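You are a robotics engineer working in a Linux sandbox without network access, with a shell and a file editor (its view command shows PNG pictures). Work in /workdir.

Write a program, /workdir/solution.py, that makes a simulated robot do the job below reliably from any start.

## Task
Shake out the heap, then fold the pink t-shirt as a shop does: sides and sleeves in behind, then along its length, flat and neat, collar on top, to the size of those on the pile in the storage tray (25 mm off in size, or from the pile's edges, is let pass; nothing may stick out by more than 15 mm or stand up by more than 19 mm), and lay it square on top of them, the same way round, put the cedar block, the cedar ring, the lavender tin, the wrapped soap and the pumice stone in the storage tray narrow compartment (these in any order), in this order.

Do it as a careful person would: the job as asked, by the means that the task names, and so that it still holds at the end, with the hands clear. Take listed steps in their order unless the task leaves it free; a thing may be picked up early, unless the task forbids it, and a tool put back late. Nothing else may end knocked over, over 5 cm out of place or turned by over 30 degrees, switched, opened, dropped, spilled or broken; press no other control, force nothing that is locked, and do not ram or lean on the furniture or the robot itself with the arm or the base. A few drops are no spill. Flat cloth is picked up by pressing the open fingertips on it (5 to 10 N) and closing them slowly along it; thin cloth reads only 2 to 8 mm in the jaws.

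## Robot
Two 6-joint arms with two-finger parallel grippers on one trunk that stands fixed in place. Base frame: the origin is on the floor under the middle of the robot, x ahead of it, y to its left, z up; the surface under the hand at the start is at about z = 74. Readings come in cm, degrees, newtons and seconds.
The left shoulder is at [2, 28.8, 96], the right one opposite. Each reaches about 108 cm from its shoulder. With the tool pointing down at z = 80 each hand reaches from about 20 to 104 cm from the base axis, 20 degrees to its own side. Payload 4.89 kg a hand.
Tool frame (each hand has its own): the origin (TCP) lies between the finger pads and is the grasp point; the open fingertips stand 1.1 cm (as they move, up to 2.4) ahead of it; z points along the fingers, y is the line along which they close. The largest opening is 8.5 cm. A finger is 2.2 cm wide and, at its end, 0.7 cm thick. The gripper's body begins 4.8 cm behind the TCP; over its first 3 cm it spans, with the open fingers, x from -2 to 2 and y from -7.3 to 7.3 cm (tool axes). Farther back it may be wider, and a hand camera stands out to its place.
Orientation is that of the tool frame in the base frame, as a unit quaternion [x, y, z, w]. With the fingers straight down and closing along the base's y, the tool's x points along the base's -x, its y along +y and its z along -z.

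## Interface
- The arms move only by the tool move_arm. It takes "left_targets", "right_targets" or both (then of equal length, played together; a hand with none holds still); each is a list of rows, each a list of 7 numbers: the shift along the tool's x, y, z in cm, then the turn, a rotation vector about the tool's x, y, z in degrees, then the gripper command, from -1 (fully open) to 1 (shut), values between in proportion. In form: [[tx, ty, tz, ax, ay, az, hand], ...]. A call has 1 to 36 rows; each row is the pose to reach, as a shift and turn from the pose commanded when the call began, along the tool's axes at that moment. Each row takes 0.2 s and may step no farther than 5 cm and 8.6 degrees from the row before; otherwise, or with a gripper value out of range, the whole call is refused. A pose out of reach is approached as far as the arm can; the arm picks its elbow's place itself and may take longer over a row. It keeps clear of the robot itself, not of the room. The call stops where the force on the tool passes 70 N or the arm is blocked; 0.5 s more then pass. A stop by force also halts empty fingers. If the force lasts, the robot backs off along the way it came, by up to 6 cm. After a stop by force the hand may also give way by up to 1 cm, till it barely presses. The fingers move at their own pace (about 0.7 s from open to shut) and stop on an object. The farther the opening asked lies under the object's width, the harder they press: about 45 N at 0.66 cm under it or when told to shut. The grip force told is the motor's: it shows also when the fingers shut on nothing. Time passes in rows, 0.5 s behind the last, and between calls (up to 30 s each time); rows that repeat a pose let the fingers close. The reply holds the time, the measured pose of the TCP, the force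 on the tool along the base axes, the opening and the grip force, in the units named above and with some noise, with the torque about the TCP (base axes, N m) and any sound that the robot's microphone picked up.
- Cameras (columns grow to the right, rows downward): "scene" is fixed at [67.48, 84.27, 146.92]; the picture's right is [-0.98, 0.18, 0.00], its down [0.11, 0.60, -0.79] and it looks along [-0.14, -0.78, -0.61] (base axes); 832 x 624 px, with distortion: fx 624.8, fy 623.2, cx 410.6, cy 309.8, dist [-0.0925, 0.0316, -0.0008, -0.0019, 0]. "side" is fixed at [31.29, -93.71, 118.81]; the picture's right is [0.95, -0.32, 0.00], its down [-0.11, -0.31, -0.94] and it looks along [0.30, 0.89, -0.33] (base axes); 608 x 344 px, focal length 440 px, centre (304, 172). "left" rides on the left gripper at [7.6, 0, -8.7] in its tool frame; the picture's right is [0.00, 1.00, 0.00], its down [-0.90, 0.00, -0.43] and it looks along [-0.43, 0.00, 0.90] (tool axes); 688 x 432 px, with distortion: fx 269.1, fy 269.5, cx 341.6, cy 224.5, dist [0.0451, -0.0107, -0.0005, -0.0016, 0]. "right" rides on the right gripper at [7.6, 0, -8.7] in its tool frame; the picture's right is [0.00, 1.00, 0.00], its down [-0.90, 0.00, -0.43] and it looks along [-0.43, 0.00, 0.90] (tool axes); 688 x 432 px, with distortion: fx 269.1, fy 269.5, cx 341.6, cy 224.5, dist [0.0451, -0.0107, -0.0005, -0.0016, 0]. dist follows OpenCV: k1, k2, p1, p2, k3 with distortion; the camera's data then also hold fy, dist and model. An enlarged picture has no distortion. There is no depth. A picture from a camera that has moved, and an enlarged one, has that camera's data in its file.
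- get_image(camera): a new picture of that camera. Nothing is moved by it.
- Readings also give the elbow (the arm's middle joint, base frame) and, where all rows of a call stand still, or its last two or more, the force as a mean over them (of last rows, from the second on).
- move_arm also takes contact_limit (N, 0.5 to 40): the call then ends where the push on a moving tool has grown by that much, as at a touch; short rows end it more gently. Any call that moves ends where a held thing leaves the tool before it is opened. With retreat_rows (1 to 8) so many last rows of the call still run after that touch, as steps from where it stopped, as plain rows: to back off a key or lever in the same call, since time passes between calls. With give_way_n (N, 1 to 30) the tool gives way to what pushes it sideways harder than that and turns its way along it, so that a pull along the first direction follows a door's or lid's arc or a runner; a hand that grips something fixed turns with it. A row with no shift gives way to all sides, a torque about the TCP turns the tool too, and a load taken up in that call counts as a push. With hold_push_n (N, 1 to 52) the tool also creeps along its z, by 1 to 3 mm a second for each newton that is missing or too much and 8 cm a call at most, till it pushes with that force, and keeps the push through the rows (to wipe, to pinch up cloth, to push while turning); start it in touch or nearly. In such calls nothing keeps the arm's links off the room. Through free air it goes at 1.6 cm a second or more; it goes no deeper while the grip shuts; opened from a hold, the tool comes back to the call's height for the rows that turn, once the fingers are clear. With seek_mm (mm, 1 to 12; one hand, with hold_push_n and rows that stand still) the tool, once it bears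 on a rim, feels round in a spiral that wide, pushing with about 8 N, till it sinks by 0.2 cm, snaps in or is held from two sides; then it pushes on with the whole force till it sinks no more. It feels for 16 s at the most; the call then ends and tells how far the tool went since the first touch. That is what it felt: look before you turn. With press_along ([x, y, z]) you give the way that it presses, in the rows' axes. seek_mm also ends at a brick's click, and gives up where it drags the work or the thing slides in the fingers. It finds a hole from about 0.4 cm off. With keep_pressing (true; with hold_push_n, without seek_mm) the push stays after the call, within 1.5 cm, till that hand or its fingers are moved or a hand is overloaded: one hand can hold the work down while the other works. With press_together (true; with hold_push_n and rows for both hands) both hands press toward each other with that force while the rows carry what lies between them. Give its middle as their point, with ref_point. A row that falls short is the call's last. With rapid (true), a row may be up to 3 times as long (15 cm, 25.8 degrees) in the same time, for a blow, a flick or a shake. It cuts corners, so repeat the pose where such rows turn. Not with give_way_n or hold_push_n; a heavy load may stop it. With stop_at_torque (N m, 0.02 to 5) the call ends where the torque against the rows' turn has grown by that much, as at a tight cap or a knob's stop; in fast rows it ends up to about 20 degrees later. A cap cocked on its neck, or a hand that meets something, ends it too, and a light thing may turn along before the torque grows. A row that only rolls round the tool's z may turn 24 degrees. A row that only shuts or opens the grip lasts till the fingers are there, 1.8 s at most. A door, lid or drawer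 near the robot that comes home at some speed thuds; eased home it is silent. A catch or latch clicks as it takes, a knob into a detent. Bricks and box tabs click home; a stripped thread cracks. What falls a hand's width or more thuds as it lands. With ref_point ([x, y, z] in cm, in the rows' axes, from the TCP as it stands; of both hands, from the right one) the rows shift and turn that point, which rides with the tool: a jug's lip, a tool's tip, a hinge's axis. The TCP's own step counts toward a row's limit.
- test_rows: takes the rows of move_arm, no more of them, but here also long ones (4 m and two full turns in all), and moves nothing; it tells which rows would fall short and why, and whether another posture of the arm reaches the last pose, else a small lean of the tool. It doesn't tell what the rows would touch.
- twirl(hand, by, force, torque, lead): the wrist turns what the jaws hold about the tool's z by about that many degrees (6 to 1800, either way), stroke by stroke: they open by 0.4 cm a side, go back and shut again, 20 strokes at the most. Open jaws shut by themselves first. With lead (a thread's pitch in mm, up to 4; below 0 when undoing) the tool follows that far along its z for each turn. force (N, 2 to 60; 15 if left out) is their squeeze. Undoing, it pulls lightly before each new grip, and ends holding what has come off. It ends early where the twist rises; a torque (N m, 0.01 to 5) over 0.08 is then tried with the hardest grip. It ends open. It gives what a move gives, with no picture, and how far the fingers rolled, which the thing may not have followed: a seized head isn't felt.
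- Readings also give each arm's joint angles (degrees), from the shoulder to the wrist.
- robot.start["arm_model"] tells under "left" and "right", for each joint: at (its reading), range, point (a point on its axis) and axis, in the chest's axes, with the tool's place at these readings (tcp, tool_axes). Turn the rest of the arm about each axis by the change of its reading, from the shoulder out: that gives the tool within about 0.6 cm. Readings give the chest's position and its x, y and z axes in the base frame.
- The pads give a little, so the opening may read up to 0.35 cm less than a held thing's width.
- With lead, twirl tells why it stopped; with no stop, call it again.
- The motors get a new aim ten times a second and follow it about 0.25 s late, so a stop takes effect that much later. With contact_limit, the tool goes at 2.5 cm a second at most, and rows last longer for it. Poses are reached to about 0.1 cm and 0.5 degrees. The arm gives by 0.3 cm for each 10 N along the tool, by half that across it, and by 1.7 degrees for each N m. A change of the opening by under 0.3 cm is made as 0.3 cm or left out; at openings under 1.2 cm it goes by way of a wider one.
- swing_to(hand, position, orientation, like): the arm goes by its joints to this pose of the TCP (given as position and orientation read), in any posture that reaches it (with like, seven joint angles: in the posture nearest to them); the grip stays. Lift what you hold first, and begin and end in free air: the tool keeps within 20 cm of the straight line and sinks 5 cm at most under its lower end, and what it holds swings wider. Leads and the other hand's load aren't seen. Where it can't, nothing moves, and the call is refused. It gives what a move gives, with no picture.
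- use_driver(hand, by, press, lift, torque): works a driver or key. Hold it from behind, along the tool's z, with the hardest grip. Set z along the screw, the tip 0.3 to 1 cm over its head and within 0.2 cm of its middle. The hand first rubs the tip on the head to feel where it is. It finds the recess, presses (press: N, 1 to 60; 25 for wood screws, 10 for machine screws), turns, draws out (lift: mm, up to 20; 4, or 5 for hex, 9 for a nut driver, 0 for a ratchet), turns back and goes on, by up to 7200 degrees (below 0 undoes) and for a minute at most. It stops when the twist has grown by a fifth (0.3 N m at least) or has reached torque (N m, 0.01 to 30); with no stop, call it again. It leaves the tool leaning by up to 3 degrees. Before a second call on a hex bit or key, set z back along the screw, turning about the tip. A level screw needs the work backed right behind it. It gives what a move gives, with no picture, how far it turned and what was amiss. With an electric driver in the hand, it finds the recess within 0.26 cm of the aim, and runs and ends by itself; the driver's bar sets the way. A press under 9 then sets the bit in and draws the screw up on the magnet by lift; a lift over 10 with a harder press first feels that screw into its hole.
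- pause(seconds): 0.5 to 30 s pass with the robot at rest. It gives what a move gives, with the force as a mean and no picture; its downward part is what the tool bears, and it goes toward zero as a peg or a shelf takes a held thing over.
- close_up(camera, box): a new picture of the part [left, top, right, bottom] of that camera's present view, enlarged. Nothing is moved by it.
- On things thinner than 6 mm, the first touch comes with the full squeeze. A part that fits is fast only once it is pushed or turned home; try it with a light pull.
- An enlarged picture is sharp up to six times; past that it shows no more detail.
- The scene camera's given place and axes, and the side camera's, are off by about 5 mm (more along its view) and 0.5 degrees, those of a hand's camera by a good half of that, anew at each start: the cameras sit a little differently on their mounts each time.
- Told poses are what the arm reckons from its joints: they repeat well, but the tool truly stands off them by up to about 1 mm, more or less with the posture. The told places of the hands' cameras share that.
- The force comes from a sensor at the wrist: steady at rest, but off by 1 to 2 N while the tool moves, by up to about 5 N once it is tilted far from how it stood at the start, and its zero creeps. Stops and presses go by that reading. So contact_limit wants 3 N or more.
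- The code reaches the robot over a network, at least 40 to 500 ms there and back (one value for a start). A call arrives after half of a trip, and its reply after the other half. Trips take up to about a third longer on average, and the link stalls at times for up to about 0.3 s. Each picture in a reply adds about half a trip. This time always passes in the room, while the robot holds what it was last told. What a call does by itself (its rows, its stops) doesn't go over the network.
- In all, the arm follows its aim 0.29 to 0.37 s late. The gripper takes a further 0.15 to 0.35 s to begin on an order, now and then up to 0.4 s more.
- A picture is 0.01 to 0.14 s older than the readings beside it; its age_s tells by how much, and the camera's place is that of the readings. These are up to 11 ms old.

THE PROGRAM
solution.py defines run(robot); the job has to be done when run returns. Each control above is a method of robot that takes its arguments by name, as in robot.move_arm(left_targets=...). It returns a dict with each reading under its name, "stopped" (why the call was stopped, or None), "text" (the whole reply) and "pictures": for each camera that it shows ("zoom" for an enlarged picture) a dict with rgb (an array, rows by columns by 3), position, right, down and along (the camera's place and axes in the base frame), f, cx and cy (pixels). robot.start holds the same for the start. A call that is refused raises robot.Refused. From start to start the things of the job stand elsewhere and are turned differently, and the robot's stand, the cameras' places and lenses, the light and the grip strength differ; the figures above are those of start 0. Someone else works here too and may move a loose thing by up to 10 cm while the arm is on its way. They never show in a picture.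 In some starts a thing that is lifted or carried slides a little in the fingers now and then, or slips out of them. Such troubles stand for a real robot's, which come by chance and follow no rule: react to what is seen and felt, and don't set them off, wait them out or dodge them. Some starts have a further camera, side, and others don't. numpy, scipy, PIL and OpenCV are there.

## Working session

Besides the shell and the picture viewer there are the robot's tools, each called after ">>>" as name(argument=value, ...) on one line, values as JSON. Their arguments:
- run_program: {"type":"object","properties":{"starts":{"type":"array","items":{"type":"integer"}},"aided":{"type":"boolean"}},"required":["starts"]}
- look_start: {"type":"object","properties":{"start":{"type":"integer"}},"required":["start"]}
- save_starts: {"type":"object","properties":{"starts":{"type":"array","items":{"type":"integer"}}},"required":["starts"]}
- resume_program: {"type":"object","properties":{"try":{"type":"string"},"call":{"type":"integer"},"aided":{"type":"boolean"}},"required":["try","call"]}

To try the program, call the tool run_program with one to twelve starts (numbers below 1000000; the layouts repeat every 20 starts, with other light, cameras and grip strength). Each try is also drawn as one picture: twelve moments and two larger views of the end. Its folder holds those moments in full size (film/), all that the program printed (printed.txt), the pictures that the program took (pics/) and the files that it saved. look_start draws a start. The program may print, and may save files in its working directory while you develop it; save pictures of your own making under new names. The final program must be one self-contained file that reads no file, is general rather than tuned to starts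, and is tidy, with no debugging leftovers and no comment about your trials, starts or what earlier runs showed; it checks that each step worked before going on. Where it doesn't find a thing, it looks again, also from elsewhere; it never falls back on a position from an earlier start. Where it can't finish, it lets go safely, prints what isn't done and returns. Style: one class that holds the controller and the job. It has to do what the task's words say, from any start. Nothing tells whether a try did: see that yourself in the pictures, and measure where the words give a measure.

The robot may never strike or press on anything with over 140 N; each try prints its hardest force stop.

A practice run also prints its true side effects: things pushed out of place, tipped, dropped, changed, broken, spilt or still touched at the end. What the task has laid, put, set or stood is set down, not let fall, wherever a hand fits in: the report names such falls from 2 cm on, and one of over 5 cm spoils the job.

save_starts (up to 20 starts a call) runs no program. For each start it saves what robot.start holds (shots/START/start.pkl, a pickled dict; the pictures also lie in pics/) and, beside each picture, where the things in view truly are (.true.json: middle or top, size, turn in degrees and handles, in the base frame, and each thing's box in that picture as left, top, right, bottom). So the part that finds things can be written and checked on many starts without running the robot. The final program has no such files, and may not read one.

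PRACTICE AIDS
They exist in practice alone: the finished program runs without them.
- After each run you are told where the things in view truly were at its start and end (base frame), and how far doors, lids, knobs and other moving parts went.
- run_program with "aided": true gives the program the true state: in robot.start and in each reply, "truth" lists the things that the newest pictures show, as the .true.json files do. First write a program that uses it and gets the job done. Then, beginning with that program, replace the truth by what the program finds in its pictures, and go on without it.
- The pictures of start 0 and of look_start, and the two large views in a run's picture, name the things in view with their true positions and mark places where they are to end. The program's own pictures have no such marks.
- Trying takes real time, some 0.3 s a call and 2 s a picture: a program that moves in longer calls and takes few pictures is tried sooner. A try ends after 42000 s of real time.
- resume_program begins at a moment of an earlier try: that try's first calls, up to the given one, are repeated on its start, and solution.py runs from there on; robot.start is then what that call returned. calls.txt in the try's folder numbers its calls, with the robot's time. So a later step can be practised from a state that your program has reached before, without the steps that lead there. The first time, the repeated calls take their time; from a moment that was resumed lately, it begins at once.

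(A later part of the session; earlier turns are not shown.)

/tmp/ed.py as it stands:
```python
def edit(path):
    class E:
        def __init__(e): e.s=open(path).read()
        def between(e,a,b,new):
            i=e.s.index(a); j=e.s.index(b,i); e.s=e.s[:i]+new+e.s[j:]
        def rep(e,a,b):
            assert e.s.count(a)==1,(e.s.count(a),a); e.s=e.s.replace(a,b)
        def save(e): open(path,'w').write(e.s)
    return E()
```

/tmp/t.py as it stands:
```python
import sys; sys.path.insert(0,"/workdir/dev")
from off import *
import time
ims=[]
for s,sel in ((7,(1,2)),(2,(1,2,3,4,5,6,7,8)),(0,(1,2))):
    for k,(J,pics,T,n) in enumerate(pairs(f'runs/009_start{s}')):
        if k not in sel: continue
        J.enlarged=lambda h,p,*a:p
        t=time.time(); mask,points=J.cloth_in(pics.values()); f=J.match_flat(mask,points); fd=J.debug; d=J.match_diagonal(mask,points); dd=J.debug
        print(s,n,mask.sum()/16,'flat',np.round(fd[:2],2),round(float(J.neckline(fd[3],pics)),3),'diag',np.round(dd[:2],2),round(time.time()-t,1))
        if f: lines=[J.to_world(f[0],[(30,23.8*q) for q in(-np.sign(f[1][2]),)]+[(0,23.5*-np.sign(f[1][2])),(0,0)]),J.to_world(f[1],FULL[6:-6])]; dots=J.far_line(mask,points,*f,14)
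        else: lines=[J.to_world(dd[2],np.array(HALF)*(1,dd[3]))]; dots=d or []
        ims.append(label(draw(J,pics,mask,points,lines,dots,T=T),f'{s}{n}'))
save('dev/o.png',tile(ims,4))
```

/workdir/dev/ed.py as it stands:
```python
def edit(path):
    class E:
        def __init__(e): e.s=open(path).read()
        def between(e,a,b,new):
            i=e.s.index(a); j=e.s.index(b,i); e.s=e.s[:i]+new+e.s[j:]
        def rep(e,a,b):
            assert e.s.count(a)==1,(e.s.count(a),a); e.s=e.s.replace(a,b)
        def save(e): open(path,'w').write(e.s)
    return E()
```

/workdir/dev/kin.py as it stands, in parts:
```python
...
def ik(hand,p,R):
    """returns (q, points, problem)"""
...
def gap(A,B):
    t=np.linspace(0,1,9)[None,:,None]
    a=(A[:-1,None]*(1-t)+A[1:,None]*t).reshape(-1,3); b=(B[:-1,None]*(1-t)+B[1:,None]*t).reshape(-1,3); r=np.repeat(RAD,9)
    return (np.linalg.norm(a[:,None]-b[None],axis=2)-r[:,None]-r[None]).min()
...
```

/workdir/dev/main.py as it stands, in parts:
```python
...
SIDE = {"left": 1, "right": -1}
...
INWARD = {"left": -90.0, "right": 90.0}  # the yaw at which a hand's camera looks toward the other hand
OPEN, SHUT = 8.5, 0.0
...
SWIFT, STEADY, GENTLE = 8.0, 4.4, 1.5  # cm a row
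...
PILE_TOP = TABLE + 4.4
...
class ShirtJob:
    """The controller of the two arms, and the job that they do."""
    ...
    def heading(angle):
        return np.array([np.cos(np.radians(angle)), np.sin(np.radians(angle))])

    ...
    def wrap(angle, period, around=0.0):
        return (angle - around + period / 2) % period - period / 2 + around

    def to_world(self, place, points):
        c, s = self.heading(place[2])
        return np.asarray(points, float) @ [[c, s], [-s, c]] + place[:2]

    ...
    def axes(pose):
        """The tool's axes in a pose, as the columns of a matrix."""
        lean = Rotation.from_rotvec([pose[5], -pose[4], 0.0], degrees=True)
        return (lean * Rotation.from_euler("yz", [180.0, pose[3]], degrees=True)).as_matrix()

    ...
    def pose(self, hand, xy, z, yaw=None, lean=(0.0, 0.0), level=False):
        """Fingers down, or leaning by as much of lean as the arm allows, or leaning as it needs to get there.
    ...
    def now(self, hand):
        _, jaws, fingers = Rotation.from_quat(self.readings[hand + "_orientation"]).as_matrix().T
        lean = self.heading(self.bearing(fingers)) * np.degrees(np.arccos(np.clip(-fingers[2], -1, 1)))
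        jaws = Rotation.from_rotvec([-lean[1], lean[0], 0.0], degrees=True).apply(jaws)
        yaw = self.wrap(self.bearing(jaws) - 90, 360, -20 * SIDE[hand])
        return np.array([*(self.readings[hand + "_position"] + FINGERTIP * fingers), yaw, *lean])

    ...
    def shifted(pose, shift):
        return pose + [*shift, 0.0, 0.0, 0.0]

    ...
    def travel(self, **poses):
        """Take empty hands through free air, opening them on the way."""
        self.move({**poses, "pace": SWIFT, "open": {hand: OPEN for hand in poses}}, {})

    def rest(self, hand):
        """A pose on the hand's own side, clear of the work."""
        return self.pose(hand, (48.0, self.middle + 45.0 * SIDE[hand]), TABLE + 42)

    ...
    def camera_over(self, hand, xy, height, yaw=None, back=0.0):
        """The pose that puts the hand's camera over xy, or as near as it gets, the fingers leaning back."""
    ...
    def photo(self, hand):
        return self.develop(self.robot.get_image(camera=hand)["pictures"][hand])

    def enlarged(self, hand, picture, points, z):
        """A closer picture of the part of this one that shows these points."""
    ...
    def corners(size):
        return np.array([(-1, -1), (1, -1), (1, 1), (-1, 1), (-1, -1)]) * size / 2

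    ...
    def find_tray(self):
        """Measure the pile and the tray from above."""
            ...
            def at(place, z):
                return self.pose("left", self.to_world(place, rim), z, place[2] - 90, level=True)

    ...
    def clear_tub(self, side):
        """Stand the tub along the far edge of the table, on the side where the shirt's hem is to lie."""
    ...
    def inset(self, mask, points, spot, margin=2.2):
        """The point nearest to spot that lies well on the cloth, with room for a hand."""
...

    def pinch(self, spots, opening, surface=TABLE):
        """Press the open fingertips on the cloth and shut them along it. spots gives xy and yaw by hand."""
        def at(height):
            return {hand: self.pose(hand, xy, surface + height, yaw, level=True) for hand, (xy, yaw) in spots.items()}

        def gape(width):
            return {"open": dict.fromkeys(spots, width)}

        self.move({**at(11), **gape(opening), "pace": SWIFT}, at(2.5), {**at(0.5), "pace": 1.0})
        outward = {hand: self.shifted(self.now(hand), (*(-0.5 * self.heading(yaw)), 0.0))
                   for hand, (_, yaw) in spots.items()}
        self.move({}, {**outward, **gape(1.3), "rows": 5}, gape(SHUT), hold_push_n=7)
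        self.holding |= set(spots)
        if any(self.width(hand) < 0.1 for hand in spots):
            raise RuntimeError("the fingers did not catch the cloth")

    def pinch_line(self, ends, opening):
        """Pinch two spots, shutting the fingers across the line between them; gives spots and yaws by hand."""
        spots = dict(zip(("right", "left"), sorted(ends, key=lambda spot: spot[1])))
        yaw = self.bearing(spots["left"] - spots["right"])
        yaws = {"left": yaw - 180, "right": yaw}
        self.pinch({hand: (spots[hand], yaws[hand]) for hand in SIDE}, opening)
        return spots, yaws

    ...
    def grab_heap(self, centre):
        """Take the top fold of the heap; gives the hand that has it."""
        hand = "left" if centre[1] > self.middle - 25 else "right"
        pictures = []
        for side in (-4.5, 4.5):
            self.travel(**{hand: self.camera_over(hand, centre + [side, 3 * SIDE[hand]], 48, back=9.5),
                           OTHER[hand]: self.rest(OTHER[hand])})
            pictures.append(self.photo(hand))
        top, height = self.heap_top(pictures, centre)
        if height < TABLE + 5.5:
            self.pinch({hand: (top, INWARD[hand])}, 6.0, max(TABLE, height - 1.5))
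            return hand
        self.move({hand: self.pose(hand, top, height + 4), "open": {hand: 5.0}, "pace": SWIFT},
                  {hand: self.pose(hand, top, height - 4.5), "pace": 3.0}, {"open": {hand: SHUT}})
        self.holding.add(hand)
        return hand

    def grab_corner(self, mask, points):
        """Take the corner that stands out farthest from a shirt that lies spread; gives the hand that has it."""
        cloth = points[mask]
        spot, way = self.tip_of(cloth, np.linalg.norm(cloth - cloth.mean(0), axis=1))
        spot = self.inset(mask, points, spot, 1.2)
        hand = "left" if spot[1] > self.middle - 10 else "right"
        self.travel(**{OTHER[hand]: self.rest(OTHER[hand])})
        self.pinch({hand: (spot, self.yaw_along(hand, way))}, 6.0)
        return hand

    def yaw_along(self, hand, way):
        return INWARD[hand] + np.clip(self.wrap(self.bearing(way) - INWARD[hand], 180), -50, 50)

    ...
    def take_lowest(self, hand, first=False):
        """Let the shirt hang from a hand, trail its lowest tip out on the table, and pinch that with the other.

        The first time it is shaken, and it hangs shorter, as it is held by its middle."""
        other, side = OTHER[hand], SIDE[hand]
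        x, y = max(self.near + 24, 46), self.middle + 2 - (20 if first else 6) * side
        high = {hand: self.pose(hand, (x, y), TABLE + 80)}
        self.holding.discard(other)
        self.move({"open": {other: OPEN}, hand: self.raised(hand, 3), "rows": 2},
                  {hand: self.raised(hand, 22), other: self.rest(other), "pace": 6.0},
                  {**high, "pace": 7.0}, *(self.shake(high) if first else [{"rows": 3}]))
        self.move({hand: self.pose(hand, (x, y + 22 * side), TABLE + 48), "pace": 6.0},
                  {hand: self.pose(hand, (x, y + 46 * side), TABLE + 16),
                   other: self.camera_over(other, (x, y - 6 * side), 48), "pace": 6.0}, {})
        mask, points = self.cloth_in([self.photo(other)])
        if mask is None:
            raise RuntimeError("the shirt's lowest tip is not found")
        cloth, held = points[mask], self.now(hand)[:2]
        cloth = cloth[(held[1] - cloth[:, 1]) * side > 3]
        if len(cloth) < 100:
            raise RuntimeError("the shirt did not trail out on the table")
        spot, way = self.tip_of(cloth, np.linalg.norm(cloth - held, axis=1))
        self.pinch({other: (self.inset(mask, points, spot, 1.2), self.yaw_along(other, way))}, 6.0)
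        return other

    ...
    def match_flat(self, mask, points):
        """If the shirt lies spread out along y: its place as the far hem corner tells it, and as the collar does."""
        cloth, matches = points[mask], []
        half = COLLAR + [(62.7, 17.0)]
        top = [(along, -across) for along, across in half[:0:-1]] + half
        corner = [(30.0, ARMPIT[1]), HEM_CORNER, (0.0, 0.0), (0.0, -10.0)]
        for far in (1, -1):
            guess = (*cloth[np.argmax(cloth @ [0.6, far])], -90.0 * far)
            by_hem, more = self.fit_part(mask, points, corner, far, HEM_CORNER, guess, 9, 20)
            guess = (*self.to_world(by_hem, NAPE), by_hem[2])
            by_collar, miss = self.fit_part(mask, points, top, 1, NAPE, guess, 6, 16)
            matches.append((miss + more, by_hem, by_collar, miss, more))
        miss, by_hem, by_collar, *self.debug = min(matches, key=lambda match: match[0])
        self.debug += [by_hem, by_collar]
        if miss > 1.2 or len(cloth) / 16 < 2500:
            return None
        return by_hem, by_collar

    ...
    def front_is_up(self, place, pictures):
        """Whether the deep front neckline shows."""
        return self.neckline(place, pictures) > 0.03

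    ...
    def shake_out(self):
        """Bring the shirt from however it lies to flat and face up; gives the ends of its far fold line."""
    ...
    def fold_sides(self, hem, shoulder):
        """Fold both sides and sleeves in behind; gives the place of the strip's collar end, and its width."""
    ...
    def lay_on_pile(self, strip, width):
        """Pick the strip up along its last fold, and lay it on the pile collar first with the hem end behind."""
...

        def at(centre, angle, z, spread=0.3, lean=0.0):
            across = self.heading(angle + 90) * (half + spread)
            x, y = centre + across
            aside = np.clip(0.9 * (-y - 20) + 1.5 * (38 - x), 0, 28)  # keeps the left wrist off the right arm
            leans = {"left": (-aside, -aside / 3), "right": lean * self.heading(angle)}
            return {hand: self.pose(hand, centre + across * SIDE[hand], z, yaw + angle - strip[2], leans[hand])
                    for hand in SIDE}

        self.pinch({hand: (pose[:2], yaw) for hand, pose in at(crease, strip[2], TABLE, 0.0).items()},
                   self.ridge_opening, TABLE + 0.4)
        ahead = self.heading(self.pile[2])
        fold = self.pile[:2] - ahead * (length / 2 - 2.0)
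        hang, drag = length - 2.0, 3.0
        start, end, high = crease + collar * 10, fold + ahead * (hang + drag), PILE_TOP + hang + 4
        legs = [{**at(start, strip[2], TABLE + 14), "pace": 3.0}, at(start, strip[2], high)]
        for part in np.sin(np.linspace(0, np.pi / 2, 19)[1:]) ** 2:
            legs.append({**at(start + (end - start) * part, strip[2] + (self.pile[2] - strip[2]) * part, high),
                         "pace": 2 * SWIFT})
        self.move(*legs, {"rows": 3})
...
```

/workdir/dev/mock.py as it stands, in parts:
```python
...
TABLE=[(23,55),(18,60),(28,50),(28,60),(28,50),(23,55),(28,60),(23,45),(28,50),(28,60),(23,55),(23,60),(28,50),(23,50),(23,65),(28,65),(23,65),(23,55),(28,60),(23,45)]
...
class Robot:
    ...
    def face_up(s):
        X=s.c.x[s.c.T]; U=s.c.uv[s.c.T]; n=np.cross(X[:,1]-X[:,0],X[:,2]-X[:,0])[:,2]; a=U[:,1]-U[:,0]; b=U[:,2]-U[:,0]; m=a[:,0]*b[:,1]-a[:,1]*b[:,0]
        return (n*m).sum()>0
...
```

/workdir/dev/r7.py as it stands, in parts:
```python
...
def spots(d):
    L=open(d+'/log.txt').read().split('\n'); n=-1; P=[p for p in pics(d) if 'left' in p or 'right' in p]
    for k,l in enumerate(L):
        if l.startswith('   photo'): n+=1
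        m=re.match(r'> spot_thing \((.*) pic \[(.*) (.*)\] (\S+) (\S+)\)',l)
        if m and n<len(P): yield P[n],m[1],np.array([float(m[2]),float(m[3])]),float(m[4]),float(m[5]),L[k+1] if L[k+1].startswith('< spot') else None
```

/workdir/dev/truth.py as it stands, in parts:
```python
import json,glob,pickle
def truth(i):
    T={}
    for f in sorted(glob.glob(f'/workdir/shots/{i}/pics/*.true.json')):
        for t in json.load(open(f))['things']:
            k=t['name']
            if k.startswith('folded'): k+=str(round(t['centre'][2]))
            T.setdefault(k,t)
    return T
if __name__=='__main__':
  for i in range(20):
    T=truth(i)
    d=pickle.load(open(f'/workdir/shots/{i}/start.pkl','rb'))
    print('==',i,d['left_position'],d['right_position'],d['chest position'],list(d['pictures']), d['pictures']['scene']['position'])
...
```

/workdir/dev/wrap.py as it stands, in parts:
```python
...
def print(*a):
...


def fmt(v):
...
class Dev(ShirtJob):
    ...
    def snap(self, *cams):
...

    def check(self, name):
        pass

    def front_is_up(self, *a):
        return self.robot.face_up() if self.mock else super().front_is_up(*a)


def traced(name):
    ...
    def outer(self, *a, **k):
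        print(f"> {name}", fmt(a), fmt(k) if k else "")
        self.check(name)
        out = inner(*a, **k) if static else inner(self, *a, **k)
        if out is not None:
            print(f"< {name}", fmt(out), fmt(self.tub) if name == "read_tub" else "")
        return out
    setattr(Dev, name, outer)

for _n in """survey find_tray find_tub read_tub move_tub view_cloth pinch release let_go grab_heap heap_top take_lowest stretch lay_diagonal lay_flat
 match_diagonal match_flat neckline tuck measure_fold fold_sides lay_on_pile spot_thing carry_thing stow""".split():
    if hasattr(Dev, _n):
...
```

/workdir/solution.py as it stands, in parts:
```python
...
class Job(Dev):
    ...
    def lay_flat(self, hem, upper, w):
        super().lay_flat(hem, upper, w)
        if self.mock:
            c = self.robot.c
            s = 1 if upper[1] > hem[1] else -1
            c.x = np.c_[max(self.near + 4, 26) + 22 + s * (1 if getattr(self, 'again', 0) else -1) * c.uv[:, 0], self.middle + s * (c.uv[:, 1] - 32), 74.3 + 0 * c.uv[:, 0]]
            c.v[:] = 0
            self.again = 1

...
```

```bash
cd /workdir; sed -n 50,57p runs/009_start7/calls.txt | cut -c1-150; python3 - <<'EOF'
import sys; sys.path.insert(0,'/workdir/dev')
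from ed import edit
e=edit('dev/main.py')
e.rep("pictures) > 0.03","pictures) > 0.025")
e.rep("NAPE, guess, 6, 16)","NAPE, guess, 7.5, 16)")
e.save()
e=edit('dev/wrap.py')
e.rep("match_diagonal match_flat neckline tuck","match_diagonal match_flat neckline grab_corner hang fold_far_side fold_near_side")
e.rep('''            print(f"< {name}", fmt(out), fmt(self.tub) if name == "read_tub" else "")''','''            print(f"< {name}", fmt(out), fmt(self.tub) if name == "read_tub" else "")
        if name.startswith("match_"):
            print("   score", np.round(self.debug[:2], 2), a[0].sum() / 16)''')
e.save()
EOF
python3 /tmp/t.py | grep 115
cat > dev/x4.py <<'EOF'

class Job(Dev):
    def move(self, *legs, **k):
        out = super().move(*legs, **k)
        if self.holding and getattr(self, "filming", False):
            self.snap("scene", "side")
        return out

    def view_cloth(self):
        out = super().view_cloth()
        self.snap("scene")
        return out

    def run(self):
        self.near, self.far, self.left_edge = 24.0, 104.0, 44.5
        self.pile, self.pile_size, self.tray = np.array([47.1, -54.6, -0.7]), np.array([35.7, 27.2]), np.array([47.5, -50.2, -1.8])
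        self.tub = self.tub_home = np.array([91.9, 22.0, 180.0])
        print(self.near, self.far, self.left_edge, fmt(self.pile), fmt(self.pile_size), fmt(self.tray))
        self.travel(right=self.rest("right"))
        self.clear_tub(1)
        self.filming = True
        strip, width = self.fold_sides(*self.shake_out())
        self.find_tray()
        self.lay_on_pile(strip, width)
        for dy in (-7, 7):
            self.travel(right=self.camera_over("right", self.pile[:2] + [0, dy], 45, back=9.5))
            self.enlarged("right", self.photo("right"), self.to_world(self.pile, self.corners((44, 36))), PILE_TOP + 2)
        self.snap("scene", "side")
EOF
cat dev/main.py dev/wrap.py dev/x4.py > solution.py; sed -n 1,200p dev/mock.py | head -150
```

```text
50 115.8 s move_arm
51 122.0 s move_arm
52 124.7 s move_arm
53 126.7 s move_arm
54 126.7 s get_image
55 126.8 s get_image
56 127.0 s get_image
57 129.0 s move_arm
2 #115 3170.8125 flat [0.49 0.2 ] 0.04 diag [ 0.79 15.4 ] 0.2
import sys,pickle,os,numpy as np,cv2
from scipy.spatial.transform import Rotation as Rot
from scipy.spatial import Delaunay
from scipy.sparse import csr_matrix,csgraph
sys.path.insert(0,'/workdir/dev')
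from kin import ik,gap
from truth import truth
from vis import project
HALF=[(24,0),(23.7,38),(28.5,35),(37,46),(21.2,58),(9.4,63.5),(8,64.5),(4.5,62.8),(0,62.2)]
TABLE=[(23,55),(18,60),(28,50),(28,60),(28,50),(23,55),(28,60),(23,45),(28,50),(28,60),(23,55),(23,60),(28,50),(23,50),(23,65),(28,65),(23,65),(23,55),(28,60),(23,45)]
class Cloth:
    def __init__(s,c,rng):
        O=np.array(HALF+[(-x,y) for x,y in HALF[-2::-1]],float); P=[]
        for a,b in zip(O,np.roll(O,-1,0)):
            n=max(1,round(np.linalg.norm(b-a)/3)); P+=[a+(b-a)*i/n for i in range(n)]
        Of=O.astype('f4')
        P+=[(x+1.5*(j%2),y) for j,y in enumerate(np.arange(0,75,2.6)) for x in np.arange(-45,45,3) if cv2.pointPolygonTest(Of,(float(x+1.5*(j%2)),float(y)),True)>1.6]
        s.uv=U=np.array(P,float); T=Delaunay(U).simplices
        s.T=T=np.array([t for t in T if cv2.pointPolygonTest(Of,tuple(map(float,U[t].mean(0))),True)>.2])
        E={}
        for t in T:
            for i in range(3): E.setdefault(tuple(sorted((t[i],t[(i+1)%3]))),[]).append(t[(i+2)%3])
        e=np.array(list(E)); bnd=np.array([v for v in E.values() if len(v)==2]); s.E=np.vstack([e,bnd]); s.k=np.r_[np.ones(len(e)),np.full(len(bnd),.02)]
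        s.L=np.linalg.norm(U[s.E[:,0]]-U[s.E[:,1]],axis=1); n=len(U); m=len(s.E)
        s.A=csr_matrix((np.r_[np.ones(m),-np.ones(m)],(np.r_[np.arange(m),np.arange(m)],s.E.T.ravel())),(m,n)); s.At=s.A.T.tocsr()
        D=np.linalg.norm(U[:,None]-U[None],axis=2); s.G=csgraph.shortest_path(csr_matrix(np.where(D<8,D,0)))
        s.own=[np.argmin(np.linalg.norm(U-q,axis=1)) for q in[(-24,0),(24,0),(-HALF[3][0],HALF[3][1]),HALF[3],HALF[-1]]]
        X=U-U.mean(0)
        for i in range(7):
            a=rng.uniform(0,6.3); d=np.array([np.cos(a),np.sin(a)]); t=X@d; k=np.quantile(t,.65); X=X-2*np.maximum(t-k,0)[:,None]*d
        s.x=np.c_[X-X.mean(0)+c[:2],74.3+rng.uniform(0,2,n)]; s.v=np.zeros((n,3)); s.pin={}; s.lay=rng.uniform(0,.05,n)
    def step(s,poses,dt,box):
        if not s.pin and np.abs(s.v).max()<1: return
        s.v[:,2]-=981*dt; s.v*=1-2.0*dt; y=s.x+s.v*dt
        tg=[(i,poses[h][0]+o@poses[h][1].T) for h,(i,o) in s.pin.items()]
        for i,t in tg:
            d=y-t[0]; r=np.linalg.norm(d,axis=1)+1e-9; y-=d*(np.maximum(r-s.G[i[0]]-1,0)/r)[:,None]
        on=(s.x[:,0]>box[0])&(s.x[:,1]<box[1])&(s.x[:,2]>73)
        for it in range(10):
            d=s.A@y; r=np.sqrt((d*d).sum(1))+1e-9; y-=s.At@(d*(s.k*(1-s.L/r)*.25)[:,None])
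            for i,t in tg: y[i]=t
        pen=np.where(on,np.maximum(np.where((np.abs(y[:,:2]-s.pile)<[18,14]).all(1),78.6,74.3)-y[:,2],0),0); y[:,2]+=pen
        m=y[:,:2]-s.x[:,:2]; r=np.linalg.norm(m,axis=1)+1e-9; y[:,:2]-=m*np.minimum(1,.8*pen/r)[:,None]
        s.v=(y-s.x)/dt; s.x=y
def rect(c,size,yaw,z):
    a=np.radians(yaw); u=np.array([np.cos(a),np.sin(a)]); v=np.array([-u[1],u[0]])
    return np.array([[*(np.array(c[:2])+u*i*size[0]/2+v*j*size[1]/2),z] for i,j in((1,1),(1,-1),(-1,-1),(-1,1))])
class Robot:
    class Refused(Exception): pass
    def __init__(s,i,seed=0,out='/tmp/mock'):
        s.mock=True
        s.d=pickle.load(open(f'/workdir/shots/{i}/start.pkl','rb')); s.T=truth(i); s.t=0; s.out=out; os.makedirs(out,exist_ok=True); s.n=0
        s.P={h:(np.array(s.d[h+'_position']),Rot.from_quat(s.d[h+'_orientation']).as_matrix()) for h in('left','right')}; s.g={'left':-1,'right':-1}
        c=np.array(s.T['pink t-shirt']['centre']); s.c=Cloth(c,np.random.default_rng(seed+i))
        s.x0,s.y1=TABLE[i]; s.c.pile=np.array(s.T['folded pink t-shirt77']['centre'][:2]); t=s.T.get('clothes tub',dict(centre=[s.x0+40,s.y1-20],yaw=0)); s.tub=np.array([*t['centre'][:2],t['yaw']],float); s.tubhold=None
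        s.start=dict(s.d); s.start['mock']=True; s.start['truth']=s.truth(); s.warn=set(); s.frames=[]
    def truth(s):
        t=dict(s.T['pink t-shirt']); x=s.c.x; t.update(centre=x.mean(0).round(1).tolist(),own_corners=x[s.c.own[:4]].round(1).tolist(),neck=x[s.c.own[4]].round(1).tolist(),top_z=round(x[:,2].max(),1))
        return [t]+[v for k,v in s.T.items() if k!='pink t-shirt']
    def read(s,stopped=None):
        r={'clock':s.t,'stopped':stopped,'text':'','pictures':{},'truth':s.truth()}
        F={h:np.zeros(3) for h in s.P}
        if len(s.c.pin)==2:
            d=s.P['left'][0]-s.P['right'][0]; n=np.linalg.norm(d); f=max(0,n-s.c.G[np.ix_(s.c.pin['left'][0],s.c.pin['right'][0])].min())*1.5
            F['left']=-d/n*f; F['right']=d/n*f
        for h,(p,R) in s.P.items():
            q=ik(h,p,R)[0]
            r.update({h+'_position':p.round(2).tolist(),h+'_orientation':Rot.from_matrix(R).as_quat().tolist(),h+'_wrist_force':F[h].round(1).tolist(),h+'_torque':[0,0,0],h+'_gripper_width':round(max((1-s.g[h])*4.25,.5*(h in s.c.pin or (h=='left' and bool(s.tubhold)))),2),h+'_grip_force':40*(s.g[h]>.9),h+'_joint angles':[0]*7 if q is None else [*q[:2],0,*q[2:]]})
        return r
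    def move_arm(s,left_targets=None,right_targets=None,rapid=False,hold_push_n=None,contact_limit=None,**kw):
        tr={h:np.array(v,float) for h,v in(('left',left_targets),('right',right_targets)) if v is not None}; s.n+=1
        N={len(v) for v in tr.values()}; assert len(N)==1; N=N.pop(); assert 1<=N<=36
        P0=dict(s.P); k=3 if rapid else 1; seq={}
        for h,v in tr.items():
            assert v.shape[1]==7 and np.isfinite(v).all() and abs(v[:,6]).max()<=1
            w=np.vstack([np.zeros(7),v]); Rs=Rot.from_rotvec(w[:,3:6],degrees=True)
            assert np.linalg.norm(np.diff(w[:,:3],axis=0),axis=1).max()<=5*k,'step'
            assert np.degrees((Rs[:-1].inv()*Rs[1:]).magnitude()).max()<=8.6*k,'turn'
            seq[h]=[(P0[h][0]+P0[h][1]@a[:3],P0[h][1]@r) for a,r in zip(w,Rs.as_matrix())]
            if hold_push_n: seq[h]=[(p+R[:,2]*max(0,p[2]+2.5*R[2,2]-74),R) for p,R in seq[h]]
        for i in range(N+2):
            j=min(i,N-1)
            for f in np.arange(1,21)/20:
                if i<N:
                    for h in tr: s.P[h]=(seq[h][j][0]*(1-f)+seq[h][j+1][0]*f,seq[h][j+1][1])
                s.c.step(s.P,.01,(s.x0,s.y1))
            for h in tr:
                g=tr[h][j,6]
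                if g>.9>=s.g[h]:
                    o=(s.c.x-s.P[h][0])@s.P[h][1]; d=np.linalg.norm(o-[0,0,2],axis=1); idx=np.argsort(d)[:max(2,(d<2.0).sum())]
                    if not hold_push_n and h=='left' and 9<np.linalg.norm(s.P[h][0][:2]-s.tub[:2])<13.5 and s.P[h][0][2]<83:
                        s.tubhold=(s.P[h][0].copy(),s.P[h][1].copy(),s.tub.copy())
                    elif d[idx[0]]<3.5 or (s.P[h][0][2]<90 and np.hypot(*o[idx[0],:2])<3.5 and not hold_push_n): s.c.pin[h]=(idx,o[idx]*[1,0,0]+[0,0,1.5])
                if g<.7:
                    s.c.pin.pop(h,None)
                    if h=='left': s.tubhold=None
                if s.tubhold and h=='left':
                    p0,R0,t0=s.tubhold; dR=s.P[h][1]@R0.T; a=np.arctan2(dR[1,0],dR[0,0]); v=t0[:2]-p0[:2]
                    s.tub=np.array([*(s.P[h][0][:2]+[v[0]*np.cos(a)-v[1]*np.sin(a),v[0]*np.sin(a)+v[1]*np.cos(a)]),t0[2]+np.degrees(a)])
                s.g[h]=g
            if contact_limit and len(s.c.pin)==2 and np.linalg.norm(s.read()['left_wrist_force'])>contact_limit: s.t+=i*.2+.5; return s.read('contact')
            S={h:ik(h,*s.P[h]) for h in s.P}
            w=[f'{h} {S[h][2]} at {s.P[h][0].round()}' for h in S if S[h][2]]
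            if all(v[1] is not None for v in S.values()):
                g=gap(S['left'][1],S['right'][1])
                if g<3: w.append(f'arms gap {g:.1f}')
                for h in S:
                    if S[h][1][:,0].max()>s.x0+77: w.append(f'{h} wall')
            for x in w:
                key=(s.n,x[:9])
                if key not in s.warn: s.warn.add(key); print(f'   !! call {s.n} row {i}:',x)
        s.t+=N*.2+.5+4*bool(hold_push_n)
        s.frames.append(s.render(dict(position=np.array([0,25,190.]),right=np.array([0,-1.,0]),down=np.array([-.866,0,-.5]),along=np.array([.5,0,-.866]),f=200,cx=160,cy=130),(240,320),True))
        return s.read()
    def face_up(s):
        X=s.c.x[s.c.T]; U=s.c.uv[s.c.T]; n=np.cross(X[:,1]-X[:,0],X[:,2]-X[:,0])[:,2]; a=U[:,1]-U[:,0]; b=U[:,2]-U[:,0]; m=a[:,0]*b[:,1]-a[:,1]*b[:,0]
        return (n*m).sum()>0
    def pause(s,seconds):
        for i in range(int(seconds*100)): s.c.step(s.P,.01,(s.x0,s.y1))
        s.t+=seconds; return s.read()
    def render(s,c,shape,arms=False):
        im=np.full((*shape,3),(190,185,205),'u1'); T=s.T
        def poly(Q,col,fine=8):
            Q=np.vstack([np.linspace(a,b,fine,endpoint=False) for a,b in zip(Q,np.roll(Q,-1,0))]); u,v=project(c,Q); k=u>-9e3
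            if k.sum()>2: cv2.fillPoly(im,[(np.c_[u,v][k]*16).astype('i4')],col,shift=4)
        poly(rect((s.x0+40,s.y1-70),(80,140),0,74),(190,150,105),60)
        t=T['storage tray']; poly(rect(t['centre'],t['size'],t['yaw'],77),(200,195,188))
        t=T['folded pink t-shirt77']; poly(rect(t['centre'],t['size'],t['yaw'],78.4),(185,115,132))
        for z in np.arange(74,83.1,.5): poly(rect(s.tub,(23.2,29),s.tub[2],z),(205,200,190))
        u,v=project(c,s.c.x); Q=np.c_[u,v][s.c.T]; X=s.c.x[s.c.T]; n=np.cross(X[:,1]-X[:,0],X[:,2]-X[:,0]); n/=np.linalg.norm(n,axis=1)[:,None]+1e-9
        for i in np.argsort(-np.linalg.norm(X.mean(1)-c['position'],axis=1)):
            if Q[i].min()>-9e3:
                k=(.7+.3*abs(n[i,2]))*(1 if n[i]@c['along']<0 else .88); cv2.fillConvexPoly(im,(Q[i]*16).astype('i4'),(200*k,130*k,148*k),shift=4)
        if arms:
            for h in s.P:
                p=ik(h,*s.P[h])[1]
                if p is not None: u,v=project(c,p); cv2.polylines(im,[np.c_[u,v].astype('i4')],False,(0,0,0),2)
            cv2.putText(im,f'{s.n} {s.t:.0f}s',(3,14),0,.5,(0,0,0),1)
        return im
    def cam(s,camera):
        c=dict(s.d['pictures'][camera])
        if camera in s.P:
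            p,R=s.P[camera]; c.update(position=p+R@[7.6,0,-8.7],right=R[:,1],down=R@[-.9027,0,-.4303],along=R@[-.4303,0,.9027])
        return c
    def get_image(s,camera):
        c=s.cam(camera); c['rgb']=s.render(c,c['rgb'].shape[:2]); s.t+=.2
        if camera in s.P:
            cv2.fillPoly(c['rgb'],[np.array([[0,380],[150,330],[215,270],[240,272],[235,330],[190,432],[0,432]]),np.array([[688,380],[535,330],[470,270],[442,272],[447,330],[495,432],[688,432]])],(30,30,30))
        cv2.imwrite(f'{s.out}/{s.n:03}_{camera}.png',c['rgb'][:,:,::-1]); return {'pictures':{camera:c},'stopped':None}
    def close_up(s,camera,box):
```

```bash
cd /workdir; sed -i 's/^HALF=.*/HALF=[(23.5,0),(23.8,39.7),(28.8,38.3),(36,50.3),(28.4,57.3),(21,61.4),(9.3,65.1),(7.5,66.7),(4,65.4),(0,65.1)]/' dev/mock.py; tail -25 dev/mock.py; python3 - <<'EOF'
import sys; sys.path.insert(0,'/workdir/dev')
from ed import edit
e=edit('dev/wrap.py')
e.rep('''    def check(self, name):''','''    def mock_flat(self, s=-1):
        c = self.robot.c
        c.x = np.c_[max(self.near + 5, 26) + 21 + s * -c.uv[:, 0], self.middle + s * (c.uv[:, 1] - 33), 74.3 + 0 * c.uv[:, 0]]
        c.v[:] = 0

    def check(self, name):''')
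e.rep("return self.robot.face_up() if self.mock","return True if self.mock")
e.save()
e=edit('dev/x4.py')
e.rep('''        self.travel(right=self.rest("right"))
''','''        if self.mock:
            self.mock_flat(); self.robot.tub = self.tub.copy()
        self.travel(right=self.rest("right"))
''')
e.save()
EOF
cat dev/main.py dev/wrap.py dev/x4.py > solution.py; python3 dev/mock.py 7; grep -v '^   ' /tmp/mock7/log.txt | cut -c1-200
```

```text
                if p is not None: u,v=project(c,p); cv2.polylines(im,[np.c_[u,v].astype('i4')],False,(0,0,0),2)
            cv2.putText(im,f'{s.n} {s.t:.0f}s',(3,14),0,.5,(0,0,0),1)
        return im
    def cam(s,camera):
        c=dict(s.d['pictures'][camera])
        if camera in s.P:
            p,R=s.P[camera]; c.update(position=p+R@[7.6,0,-8.7],right=R[:,1],down=R@[-.9027,0,-.4303],along=R@[-.4303,0,.9027])
        return c
    def get_image(s,camera):
        c=s.cam(camera); c['rgb']=s.render(c,c['rgb'].shape[:2]); s.t+=.2
        if camera in s.P:
            cv2.fillPoly(c['rgb'],[np.array([[0,380],[150,330],[215,270],[240,272],[235,330],[190,432],[0,432]]),np.array([[688,380],[535,330],[470,270],[442,272],[447,330],[495,432],[688,432]])],(30,30,30))
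        cv2.imwrite(f'{s.out}/{s.n:03}_{camera}.png',c['rgb'][:,:,::-1]); return {'pictures':{camera:c},'stopped':None}
    def close_up(s,camera,box):
        c=s.cam(camera); H,W=c['rgb'].shape[:2]; k=min(W/(box[2]-box[0]),W/(box[3]-box[1])); c.pop('dist',None); c.pop('fy',None)
        c.update(f=c['f']*k,cx=(c['cx']-box[0])*k,cy=(c['cy']-box[1])*k); c['rgb']=s.render(c,(int((box[3]-box[1])*k),int((box[2]-box[0])*k))); s.t+=.2
        return {'pictures':{'zoom':c},'stopped':None}
if __name__=='__main__':
    import runpy,shutil,traceback
    from vis import tile,save
    out=f'/tmp/mock{sys.argv[1]}'; shutil.rmtree(out,ignore_errors=True)
    r=Robot(int(sys.argv[1]),int(sys.argv[2]) if len(sys.argv)>2 else 0,out); os.chdir(out)
    try: runpy.run_path('/workdir/solution.py')['run'](r)
    except Exception: traceback.print_exc()
    print('time',r.t); save('/workdir/dev/o.png',tile(r.frames[-48:],8,240)); pickle.dump(r.frames,open('frames.pkl','wb'))
   !! call 23 row 7: arms gap 2.0
   !! call 24 row 0: arms gap -1.3
   !! call 25 row 0: arms gap -1.1
layout 7 clock 87 real 7
time 87.00000000000003
24.0 104.0 44.5 [47.1 -54.6 -0.7] [35.7 27.2] [47.5 -50.2 -1.8]
> move_tub ([91.9 17.7 180.0]) 
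> find_tub () 
> read_tub (pic) 
< read_tub True [91.6 21.9 -0.0]
> find_tub () 
> read_tub (pic) 
< read_tub True [91.9 17.8 -0.0]
> view_cloth () 
< view_cloth (<(352, 379)> <(352, 379, 2)> {left:pic right:pic}) 
> match_flat (<(352, 379)> <(352, 379, 2)>) 
< match_flat ([49.8 41.4 -89.5] [50.0 41.2 -90.0]) 
> fold_sides ([63.8 38.9] [64.0 -19.8]) 
> fold_far_side ([63.8 38.9] [64.0 -19.8]) 
> hang ([63.8 38.9] [64.0 -19.8] 29.0 56) 
> pinch ({left:([63.8 38.9] -89.8) right:([64.0 -19.8] 90.2)} 5.0) 
> release ({left:1 right:-1} 3.0) 
> view_cloth () 
< view_cloth (<(352, 379)> <(352, 379, 2)> {left:pic right:pic}) 
> fold_near_side ([59.0 8.2 -90.0] <(40611, 2)>) 
> pinch ({left:([44.5 39.8] -90.4) right:([44.1 -18.4] 89.6)} 5.0) 
> release ({left:1 right:-1} 3.0) 
> view_cloth () 
< view_cloth (<(352, 379)> <(352, 379, 2)> {left:pic right:pic}) 
> measure_fold ([59.0 8.2 -90.0] <(26199, 2)>) 
< measure_fold ([59.1 9.7 -90.3] [67.1 24.2]) 
< fold_sides ([58.9 -23.9 -90.3] 24.2) 
> find_tray () 
> measure_fold ([47.1 -54.6 -0.7] <(28229, 2)>) 
< measure_fold ([47.0 -54.8 -1.0] [38.4 29.4]) 
> lay_on_pile ([58.9 -23.9 -90.3] 24.2) 
> pinch ({left:([68.2 15.0] -0.284) right:([50.0 15.1] -0.284)} 5.0 74.4) 
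> release ({left:1 right:-1} 3.0) 
```

View /workdir/dev/o.png

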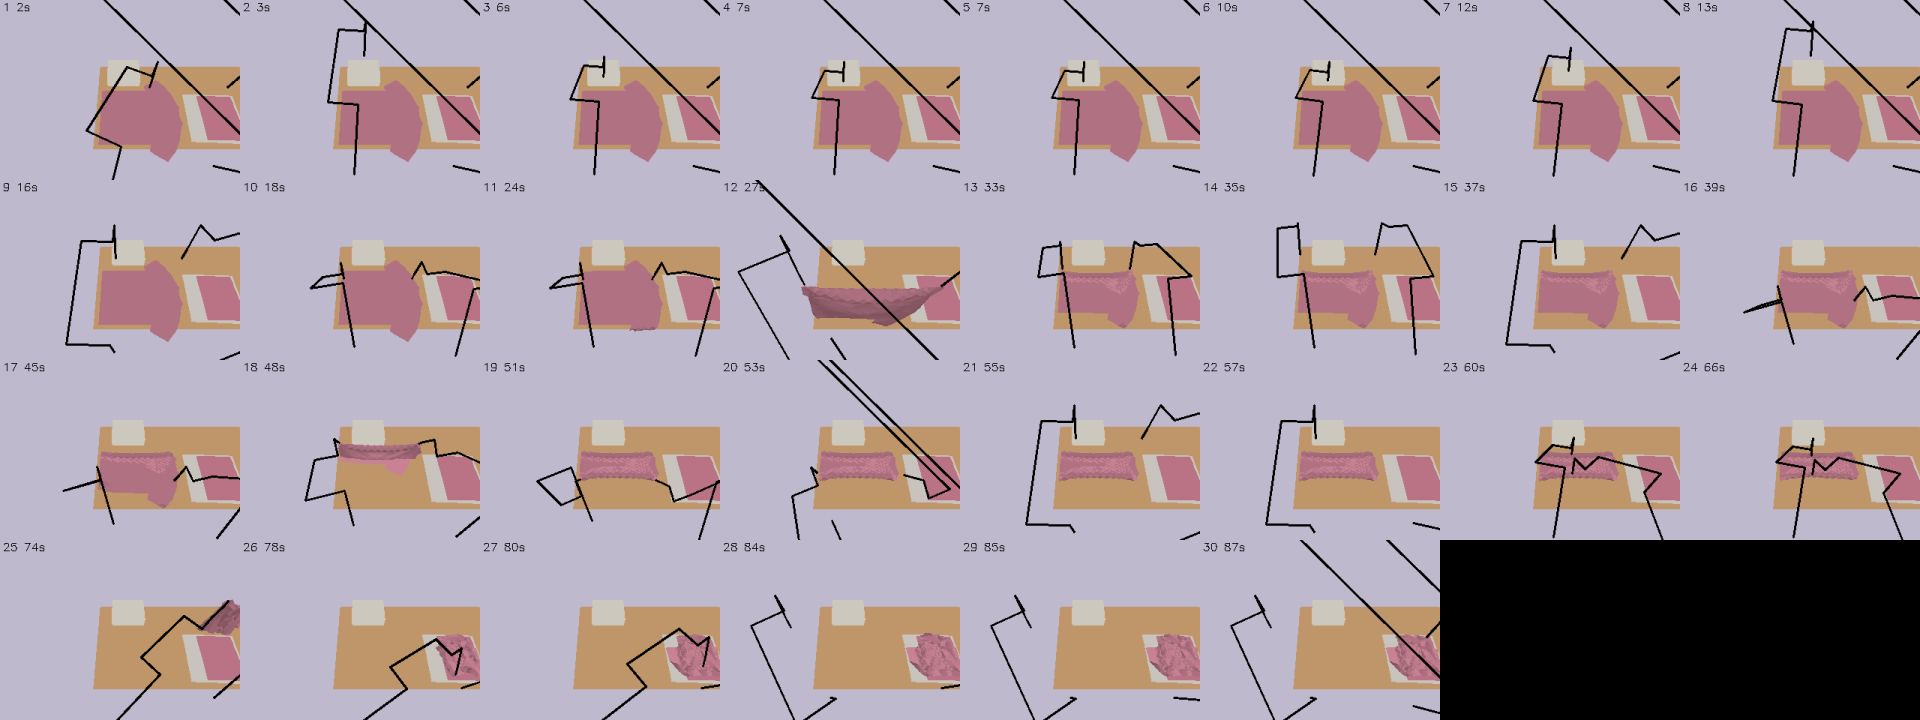

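```bash
cd /workdir; cat dev/kin.py; cat > /tmp/g.py <<'EOF'
import sys; sys.path.insert(0,"/workdir/dev")
import numpy as np, main, itertools
from kin import ik,gap
from mock import TABLE as TB
class R: start={}
J=main.ShirtJob(R())
def G(P):
    S={}
    for h,p in P.items():
        A=J.axes(p); S[h]=ik(h,p[:3]-2.5*A[:,2],A)
    if any(s[1] is None for s in S.values()): return -99
    return gap(S['left'][1],S['right'][1])
for sy in (-90,90):
  for ll,lr in ((0,0),(10,0),(0,10),(10,10),(15,15),(0,20),(20,0),(-10,10),(10,-10)):
    out=[]
    for x0,y1 in sorted(set(TB)):
        mid=y1-37; c=np.array([x0+36,mid-np.sign(sy)*4]); ac=J.heading(sy+90)
        P={h:J.pose(h,c+ac*10.5*s,74.5,0,-ac*s*l,level=True) for h,s,l in (('left',1,ll),('right',-1,lr))}
        out.append(G(P))
    print(sy,ll,lr,np.round(out,1))
print(sorted(set(TB)))
EOF
python3 /tmp/g.py
```

```text
import numpy as np
from scipy.spatial.transform import Rotation as Rot
def ik(hand,p,R):
    """returns (q, points, problem)"""
    p=np.array(p,float); R=np.array(R,float)
    if hand=='right':
        M=np.diag([1,-1,1.]); p=M@p; R=M@R@M
    b=np.array([6,42,96.]); w=p-R[:,2]*24.2-b; D=np.hypot(w[0],w[1]); bad=[]
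    if D<13.5: return None,None,'axis'
    phi=np.arctan2(w[1],w[0])+np.arcsin(13.4/D)
    f=np.array([np.cos(phi),np.sin(phi),0]); l=np.array([-f[1],f[0],0]); z=R[:,2]
    a=np.cross(z,l); s=np.linalg.norm(a); a=a/max(s,1e-9)
    q6=np.degrees(np.arccos(np.clip(-z@l,-1,1)))
    w1=w-10*a; r,h=w1@f,w1[2]; d=np.hypot(r,h)
    c=(d*d-42.5**2-39.2**2)/(2*42.5*39.2)
    if c>np.cos(np.radians(2)): bad.append(f'reach+{d-81.68:.1f}')
    q4=np.arccos(np.clip(c,-1,1)); q2=np.arctan2(r,h)-np.arctan2(39.2*np.sin(q4),42.5+39.2*np.cos(q4))
    q5=np.degrees(q2+q4-np.arctan2(a@f,a[2]))+90
    if q5>300: q5-=360
    q7=np.degrees(np.arctan2(-R[:,0]@np.cross(-z,a),-R[:,0]@a))
    q=np.array([-np.degrees(phi),np.degrees(q2),np.degrees(q4),q5,q6,q7])
    for i,(lo,hi) in enumerate([(-170,170),(-95,112),(0,164),(-66,273),(12,168),(-175,175)]):
        if not lo<=q[i]<=hi: bad.append(f'q{i}={q[i]:.0f}')
    e=b+42.5*(np.sin(q2)*f+np.cos(q2)*np.array([0,0,1.])); W1=b+r*f+np.array([0,0,h])
    pts=np.array([b-13.8*l,e-13.8*l,e,W1,W1-13.4*l,b+w,p-R[:,2]*8,p])
    if hand=='right': pts=pts*[1,-1,1]
    return q,pts,' '.join(bad)
RAD=np.array([6,6,5,5,5,4.8,2.5])
def gap(A,B):
    t=np.linspace(0,1,9)[None,:,None]
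    a=(A[:-1,None]*(1-t)+A[1:,None]*t).reshape(-1,3); b=(B[:-1,None]*(1-t)+B[1:,None]*t).reshape(-1,3); r=np.repeat(RAD,9)
    return (np.linalg.norm(a[:,None]-b[None],axis=2)-r[:,None]-r[None]).min()
if __name__=='__main__':
    R=Rot.from_quat([0,1,0,0]).as_matrix()
    print(ik('left',[54.5,13.38,108.55],R)[0],ik('right',[57.82,-43.97,102.72],R)[0])
-90 0 0 [1.  1.6 1.3 1.1 1.  1.  1.3 1.  1. ]
-90 10 0 [5.8 6.3 6.1 5.9 5.8 5.8 6.  5.8 5.8]
-90 0 10 [5.6 6.1 5.9 5.7 5.6 5.6 5.9 5.6 5.6]
-90 10 10 [10.5 10.9 10.7 10.6 10.1  8.8 10.7  9.2  7.9]
-90 15 15 [ 9.1 13.8 12.8 11.7 10.4  9.  12.2 10.8  9.6]
-90 0 20 [ 9.6 10.1  9.9  9.8  9.7  9.6  9.9  9.7  8.9]
-90 20 0 [10.2 11.1 11.  10.6  9.3  8.  10.6  8.2  7. ]
-90 -10 10 [0.9 1.5 1.2 1.  0.9 0.9 1.2 0.9 0.9]
-90 10 -10 [1.3 1.8 1.5 1.4 1.3 1.3 1.5 1.3 1.9]
90 0 0 [ 4.3  2.8  3.2  3.6  4.   2.7  3.   2.  -1.3]
90 10 0 [8.7 7.2 7.6 8.  8.4 6.9 7.4 6.2 1.7]
90 0 10 [ 8.5  7.2  7.5  7.9  6.3  2.6  7.4  1.9 -1. ]
90 10 10 [13.  11.8 12.1 12.4 10.7  6.7 11.9  6.   2.1]
90 15 15 [16.8 15.  15.2 15.3 13.   8.7 13.9  8.1  3.4]
90 0 20 [10.9 11.8 12.1  9.7  6.1  2.9  7.8  2.2 -1.2]
90 20 0 [12.4 11.1 11.4 11.8 12.1 10.5 11.3  9.9  5. ]
90 -10 10 [ 4.2  2.8  3.2  3.6  2.1 -1.2  3.  -1.9 -3.9]
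90 10 -10 [4.5 2.9 3.3 3.8 4.2 4.6 3.1 3.9 1.9]
[(18, 60), (23, 45), (23, 50), (23, 55), (23, 60), (23, 65), (28, 50), (28, 60), (28, 65)]
```

```bash
cd /workdir; python3 - <<'EOF'
import sys; sys.path.insert(0,'/workdir/dev')
from ed import edit
e=edit('dev/main.py')
e.between("        def at(centre, angle, z, spread","        ahead = self.heading(self.pile[2])",'''        def at(centre, angle, z, spread=0.5, lean=0.0):
            across = self.heading(angle + 90)
            x, y = centre + across * half
            aside = np.clip(0.9 * (-y - 20) + 1.5 * (38 - x), 0, 28)
            apart = abs(across[0]) * (20 if strip[2] > 0 else 12)  # both keep the left wrist off the right arm
            leans = {"left": (-aside, -aside / 3) - apart * across, "right": lean * self.heading(angle)}
            return {hand: self.pose(hand, centre + across * (half + spread) * SIDE[hand], z,
                                    yaw + angle - strip[2], leans[hand]) for hand in SIDE}

        self.pinch(at(crease, strip[2], TABLE + 0.4, 0.0), self.ridge_opening)
''')
e.between("    def pinch(self","    def pinch_line(",'''    def touch(self, hand, xy, yaw, z=TABLE):
        return self.pose(hand, xy, z, yaw, level=True)

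    def pinch(self, poses, opening):
        """Press the open fingertips on the cloth and shut them along it."""
        def above(height):
            return {hand: self.pose(hand, pose[:2], pose[2] + height, pose[3], pose[4:], level=True)
                    for hand, pose in poses.items()}

        def gape(width):
            return {"open": dict.fromkeys(poses, width)}

        self.move({**above(11), **gape(opening), "pace": SWIFT}, above(2.5), {**above(0.5), "pace": 1.0})
        along = {hand: self.shifted(self.now(hand), 0.5 * self.axes(pose)[:, 0]) for hand, pose in poses.items()}
        self.move({}, {**along, **gape(1.3), "rows": 5}, gape(SHUT), hold_push_n=7)
        self.holding |= set(poses)
        if any(self.width(hand) < 0.1 for hand in poses):
            raise RuntimeError("the fingers did not catch the cloth")

''')
e.rep("self.pinch({hand: (spots[hand], yaws[hand]) for hand in SIDE}, opening)","self.pinch({hand: self.touch(hand, spots[hand], yaws[hand]) for hand in SIDE}, opening)")
e.rep("self.pinch({hand: (top, INWARD[hand])}, 6.0, max(TABLE, height - 1.5))","self.pinch({hand: self.touch(hand, top, INWARD[hand], max(TABLE, height - 1.5))}, 6.0)")
e.rep("self.pinch({hand: (spot, self.yaw_along(hand, way))}, 6.0)","self.pinch({hand: self.touch(hand, spot, self.yaw_along(hand, way))}, 6.0)")
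e.rep("self.pinch({other: (self.inset(mask, points, spot, 1.2), self.yaw_along(other, way))}, 6.0)","self.pinch({other: self.touch(other, self.inset(mask, points, spot, 1.2), self.yaw_along(other, way))}, 6.0)")
e.save()
EOF
cat dev/main.py dev/wrap.py dev/x4.py > solution.py; python3 dev/mock.py 7; grep -A3 '> pinch' /tmp/mock7/log.txt | cut -c1-220; python3 -c "
import sys; sys.path.insert(0,'dev')
import main,numpy as np
print(main.ShirtJob.axes(np.array([0,0,0,-90,0,0.])).round(2))"
```

```text
   !! call 25 row 11: arms gap 2.6
layout 7 clock 87 real 9
time 87.00000000000003
> pinch ({left:[63.8 38.9 74.0 -89.8 0.0 0.0] right:[64.0 -19.8 74.0 90.2 0.0 0.0]} 5.0) 
   1s c18.2 #14 n9   | l [63.8 38.9 74.5 -89.8 0.0 -0.0] e0.0 F[0.0 0.0 0.0] w5.0 g0 | r [64.0 -19.8 74.5 90.2 -0.0 0.0] e0.0 F[0.0 0.0 0.0] w5.0 g0 
   1s c24.1 #15 n7 {hold_push_n:7}  | l [63.8 39.4 74.0 -89.8 0.0 -0.0] e0.5 F[0.0 -3.8 -0.0] w0.5 g40 | r [64.0 -20.3 74.0 90.2 -0.0 0.0] e0.5 F[-0.0 3.8 0.0] w0.5 g40 
        T ([26.5 41.2 74.3] [72.8 41.5 74.3] [24.9 -8.6 64.8] [86.0 -9.1 74.3] [50.0 -23.9 74.3]) {'centre': [50.1, 7.7, 74.2], 'top_z': np.float64(75.3), 'lies_open': 0.12}
--
> pinch ({left:[44.5 39.8 74.0 -90.4 0.0 0.0] right:[44.1 -18.4 74.0 89.6 0.0 0.0]} 5.0) 
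   3s c39.4 #22 n9   | l [44.5 39.8 74.5 -90.4 -0.0 -0.0] e0.0 F[0.0 0.0 0.0] w5.0 g0 | r [44.1 -18.4 74.5 89.6 -0.0 0.0] e0.0 F[0.0 0.0 0.0] w5.0 g0 
   3s c45.3 #23 n7 {hold_push_n:7}  | l [44.5 40.3 74.0 -90.4 -0.0 -0.0] e0.5 F[-0.0 -3.1 -0.0] w0.5 g40 | r [44.1 -18.9 74.0 89.6 -0.0 0.0] e0.5 F[0.0 3.1 0.0] w0.5 g40 
        T ([38.3 43.1 74.3] [64.5 43.3 74.3] [23.9 -8.0 71.6] [50.0 -9.4 74.3] [58.6 -22.9 74.3]) {'centre': [55.0, 8.8, 74.5], 'top_z': np.float64(76.9), 'lies_open': 0.12}
--
> pinch ({left:[68.2 15.0 74.4 -0.3 -12.0 0.1] right:[50.0 15.1 74.4 -0.3 -0.0 -0.0]} 5.0) 
   5s c60.1 #32 n13   | l [68.2 15.0 74.9 -0.3 -12.0 0.1] e0.0 F[0.0 0.0 0.0] w5.0 g0 | r [50.0 15.1 74.9 -0.3 0.0 -0.0] e0.0 F[0.0 0.0 0.0] w5.0 g0 
   5s c66.0 #33 n7 {hold_push_n:7}  | l [67.5 15.0 74.0 -0.3 -12.0 0.1] e1.0 F[-0.0 0.0 0.0] w0.5 g40 | r [49.5 15.1 74.0 -0.3 0.0 -0.0] e0.9 F[0.0 -0.0 -0.0] w0.5 g40 
        T ([51.0 42.3 74.3] [64.4 43.2 74.3] [68.0 -9.5 72.7] [50.0 -9.4 74.3] [59.1 -22.6 74.3]) {'centre': [59.1, 8.6, 74.7], 'top_z': np.float64(77.4), 'lies_open': 0.12}
[[-0.  1.  0.]
 [ 1.  0. -0.]
 [-0.  0. -1.]]
```

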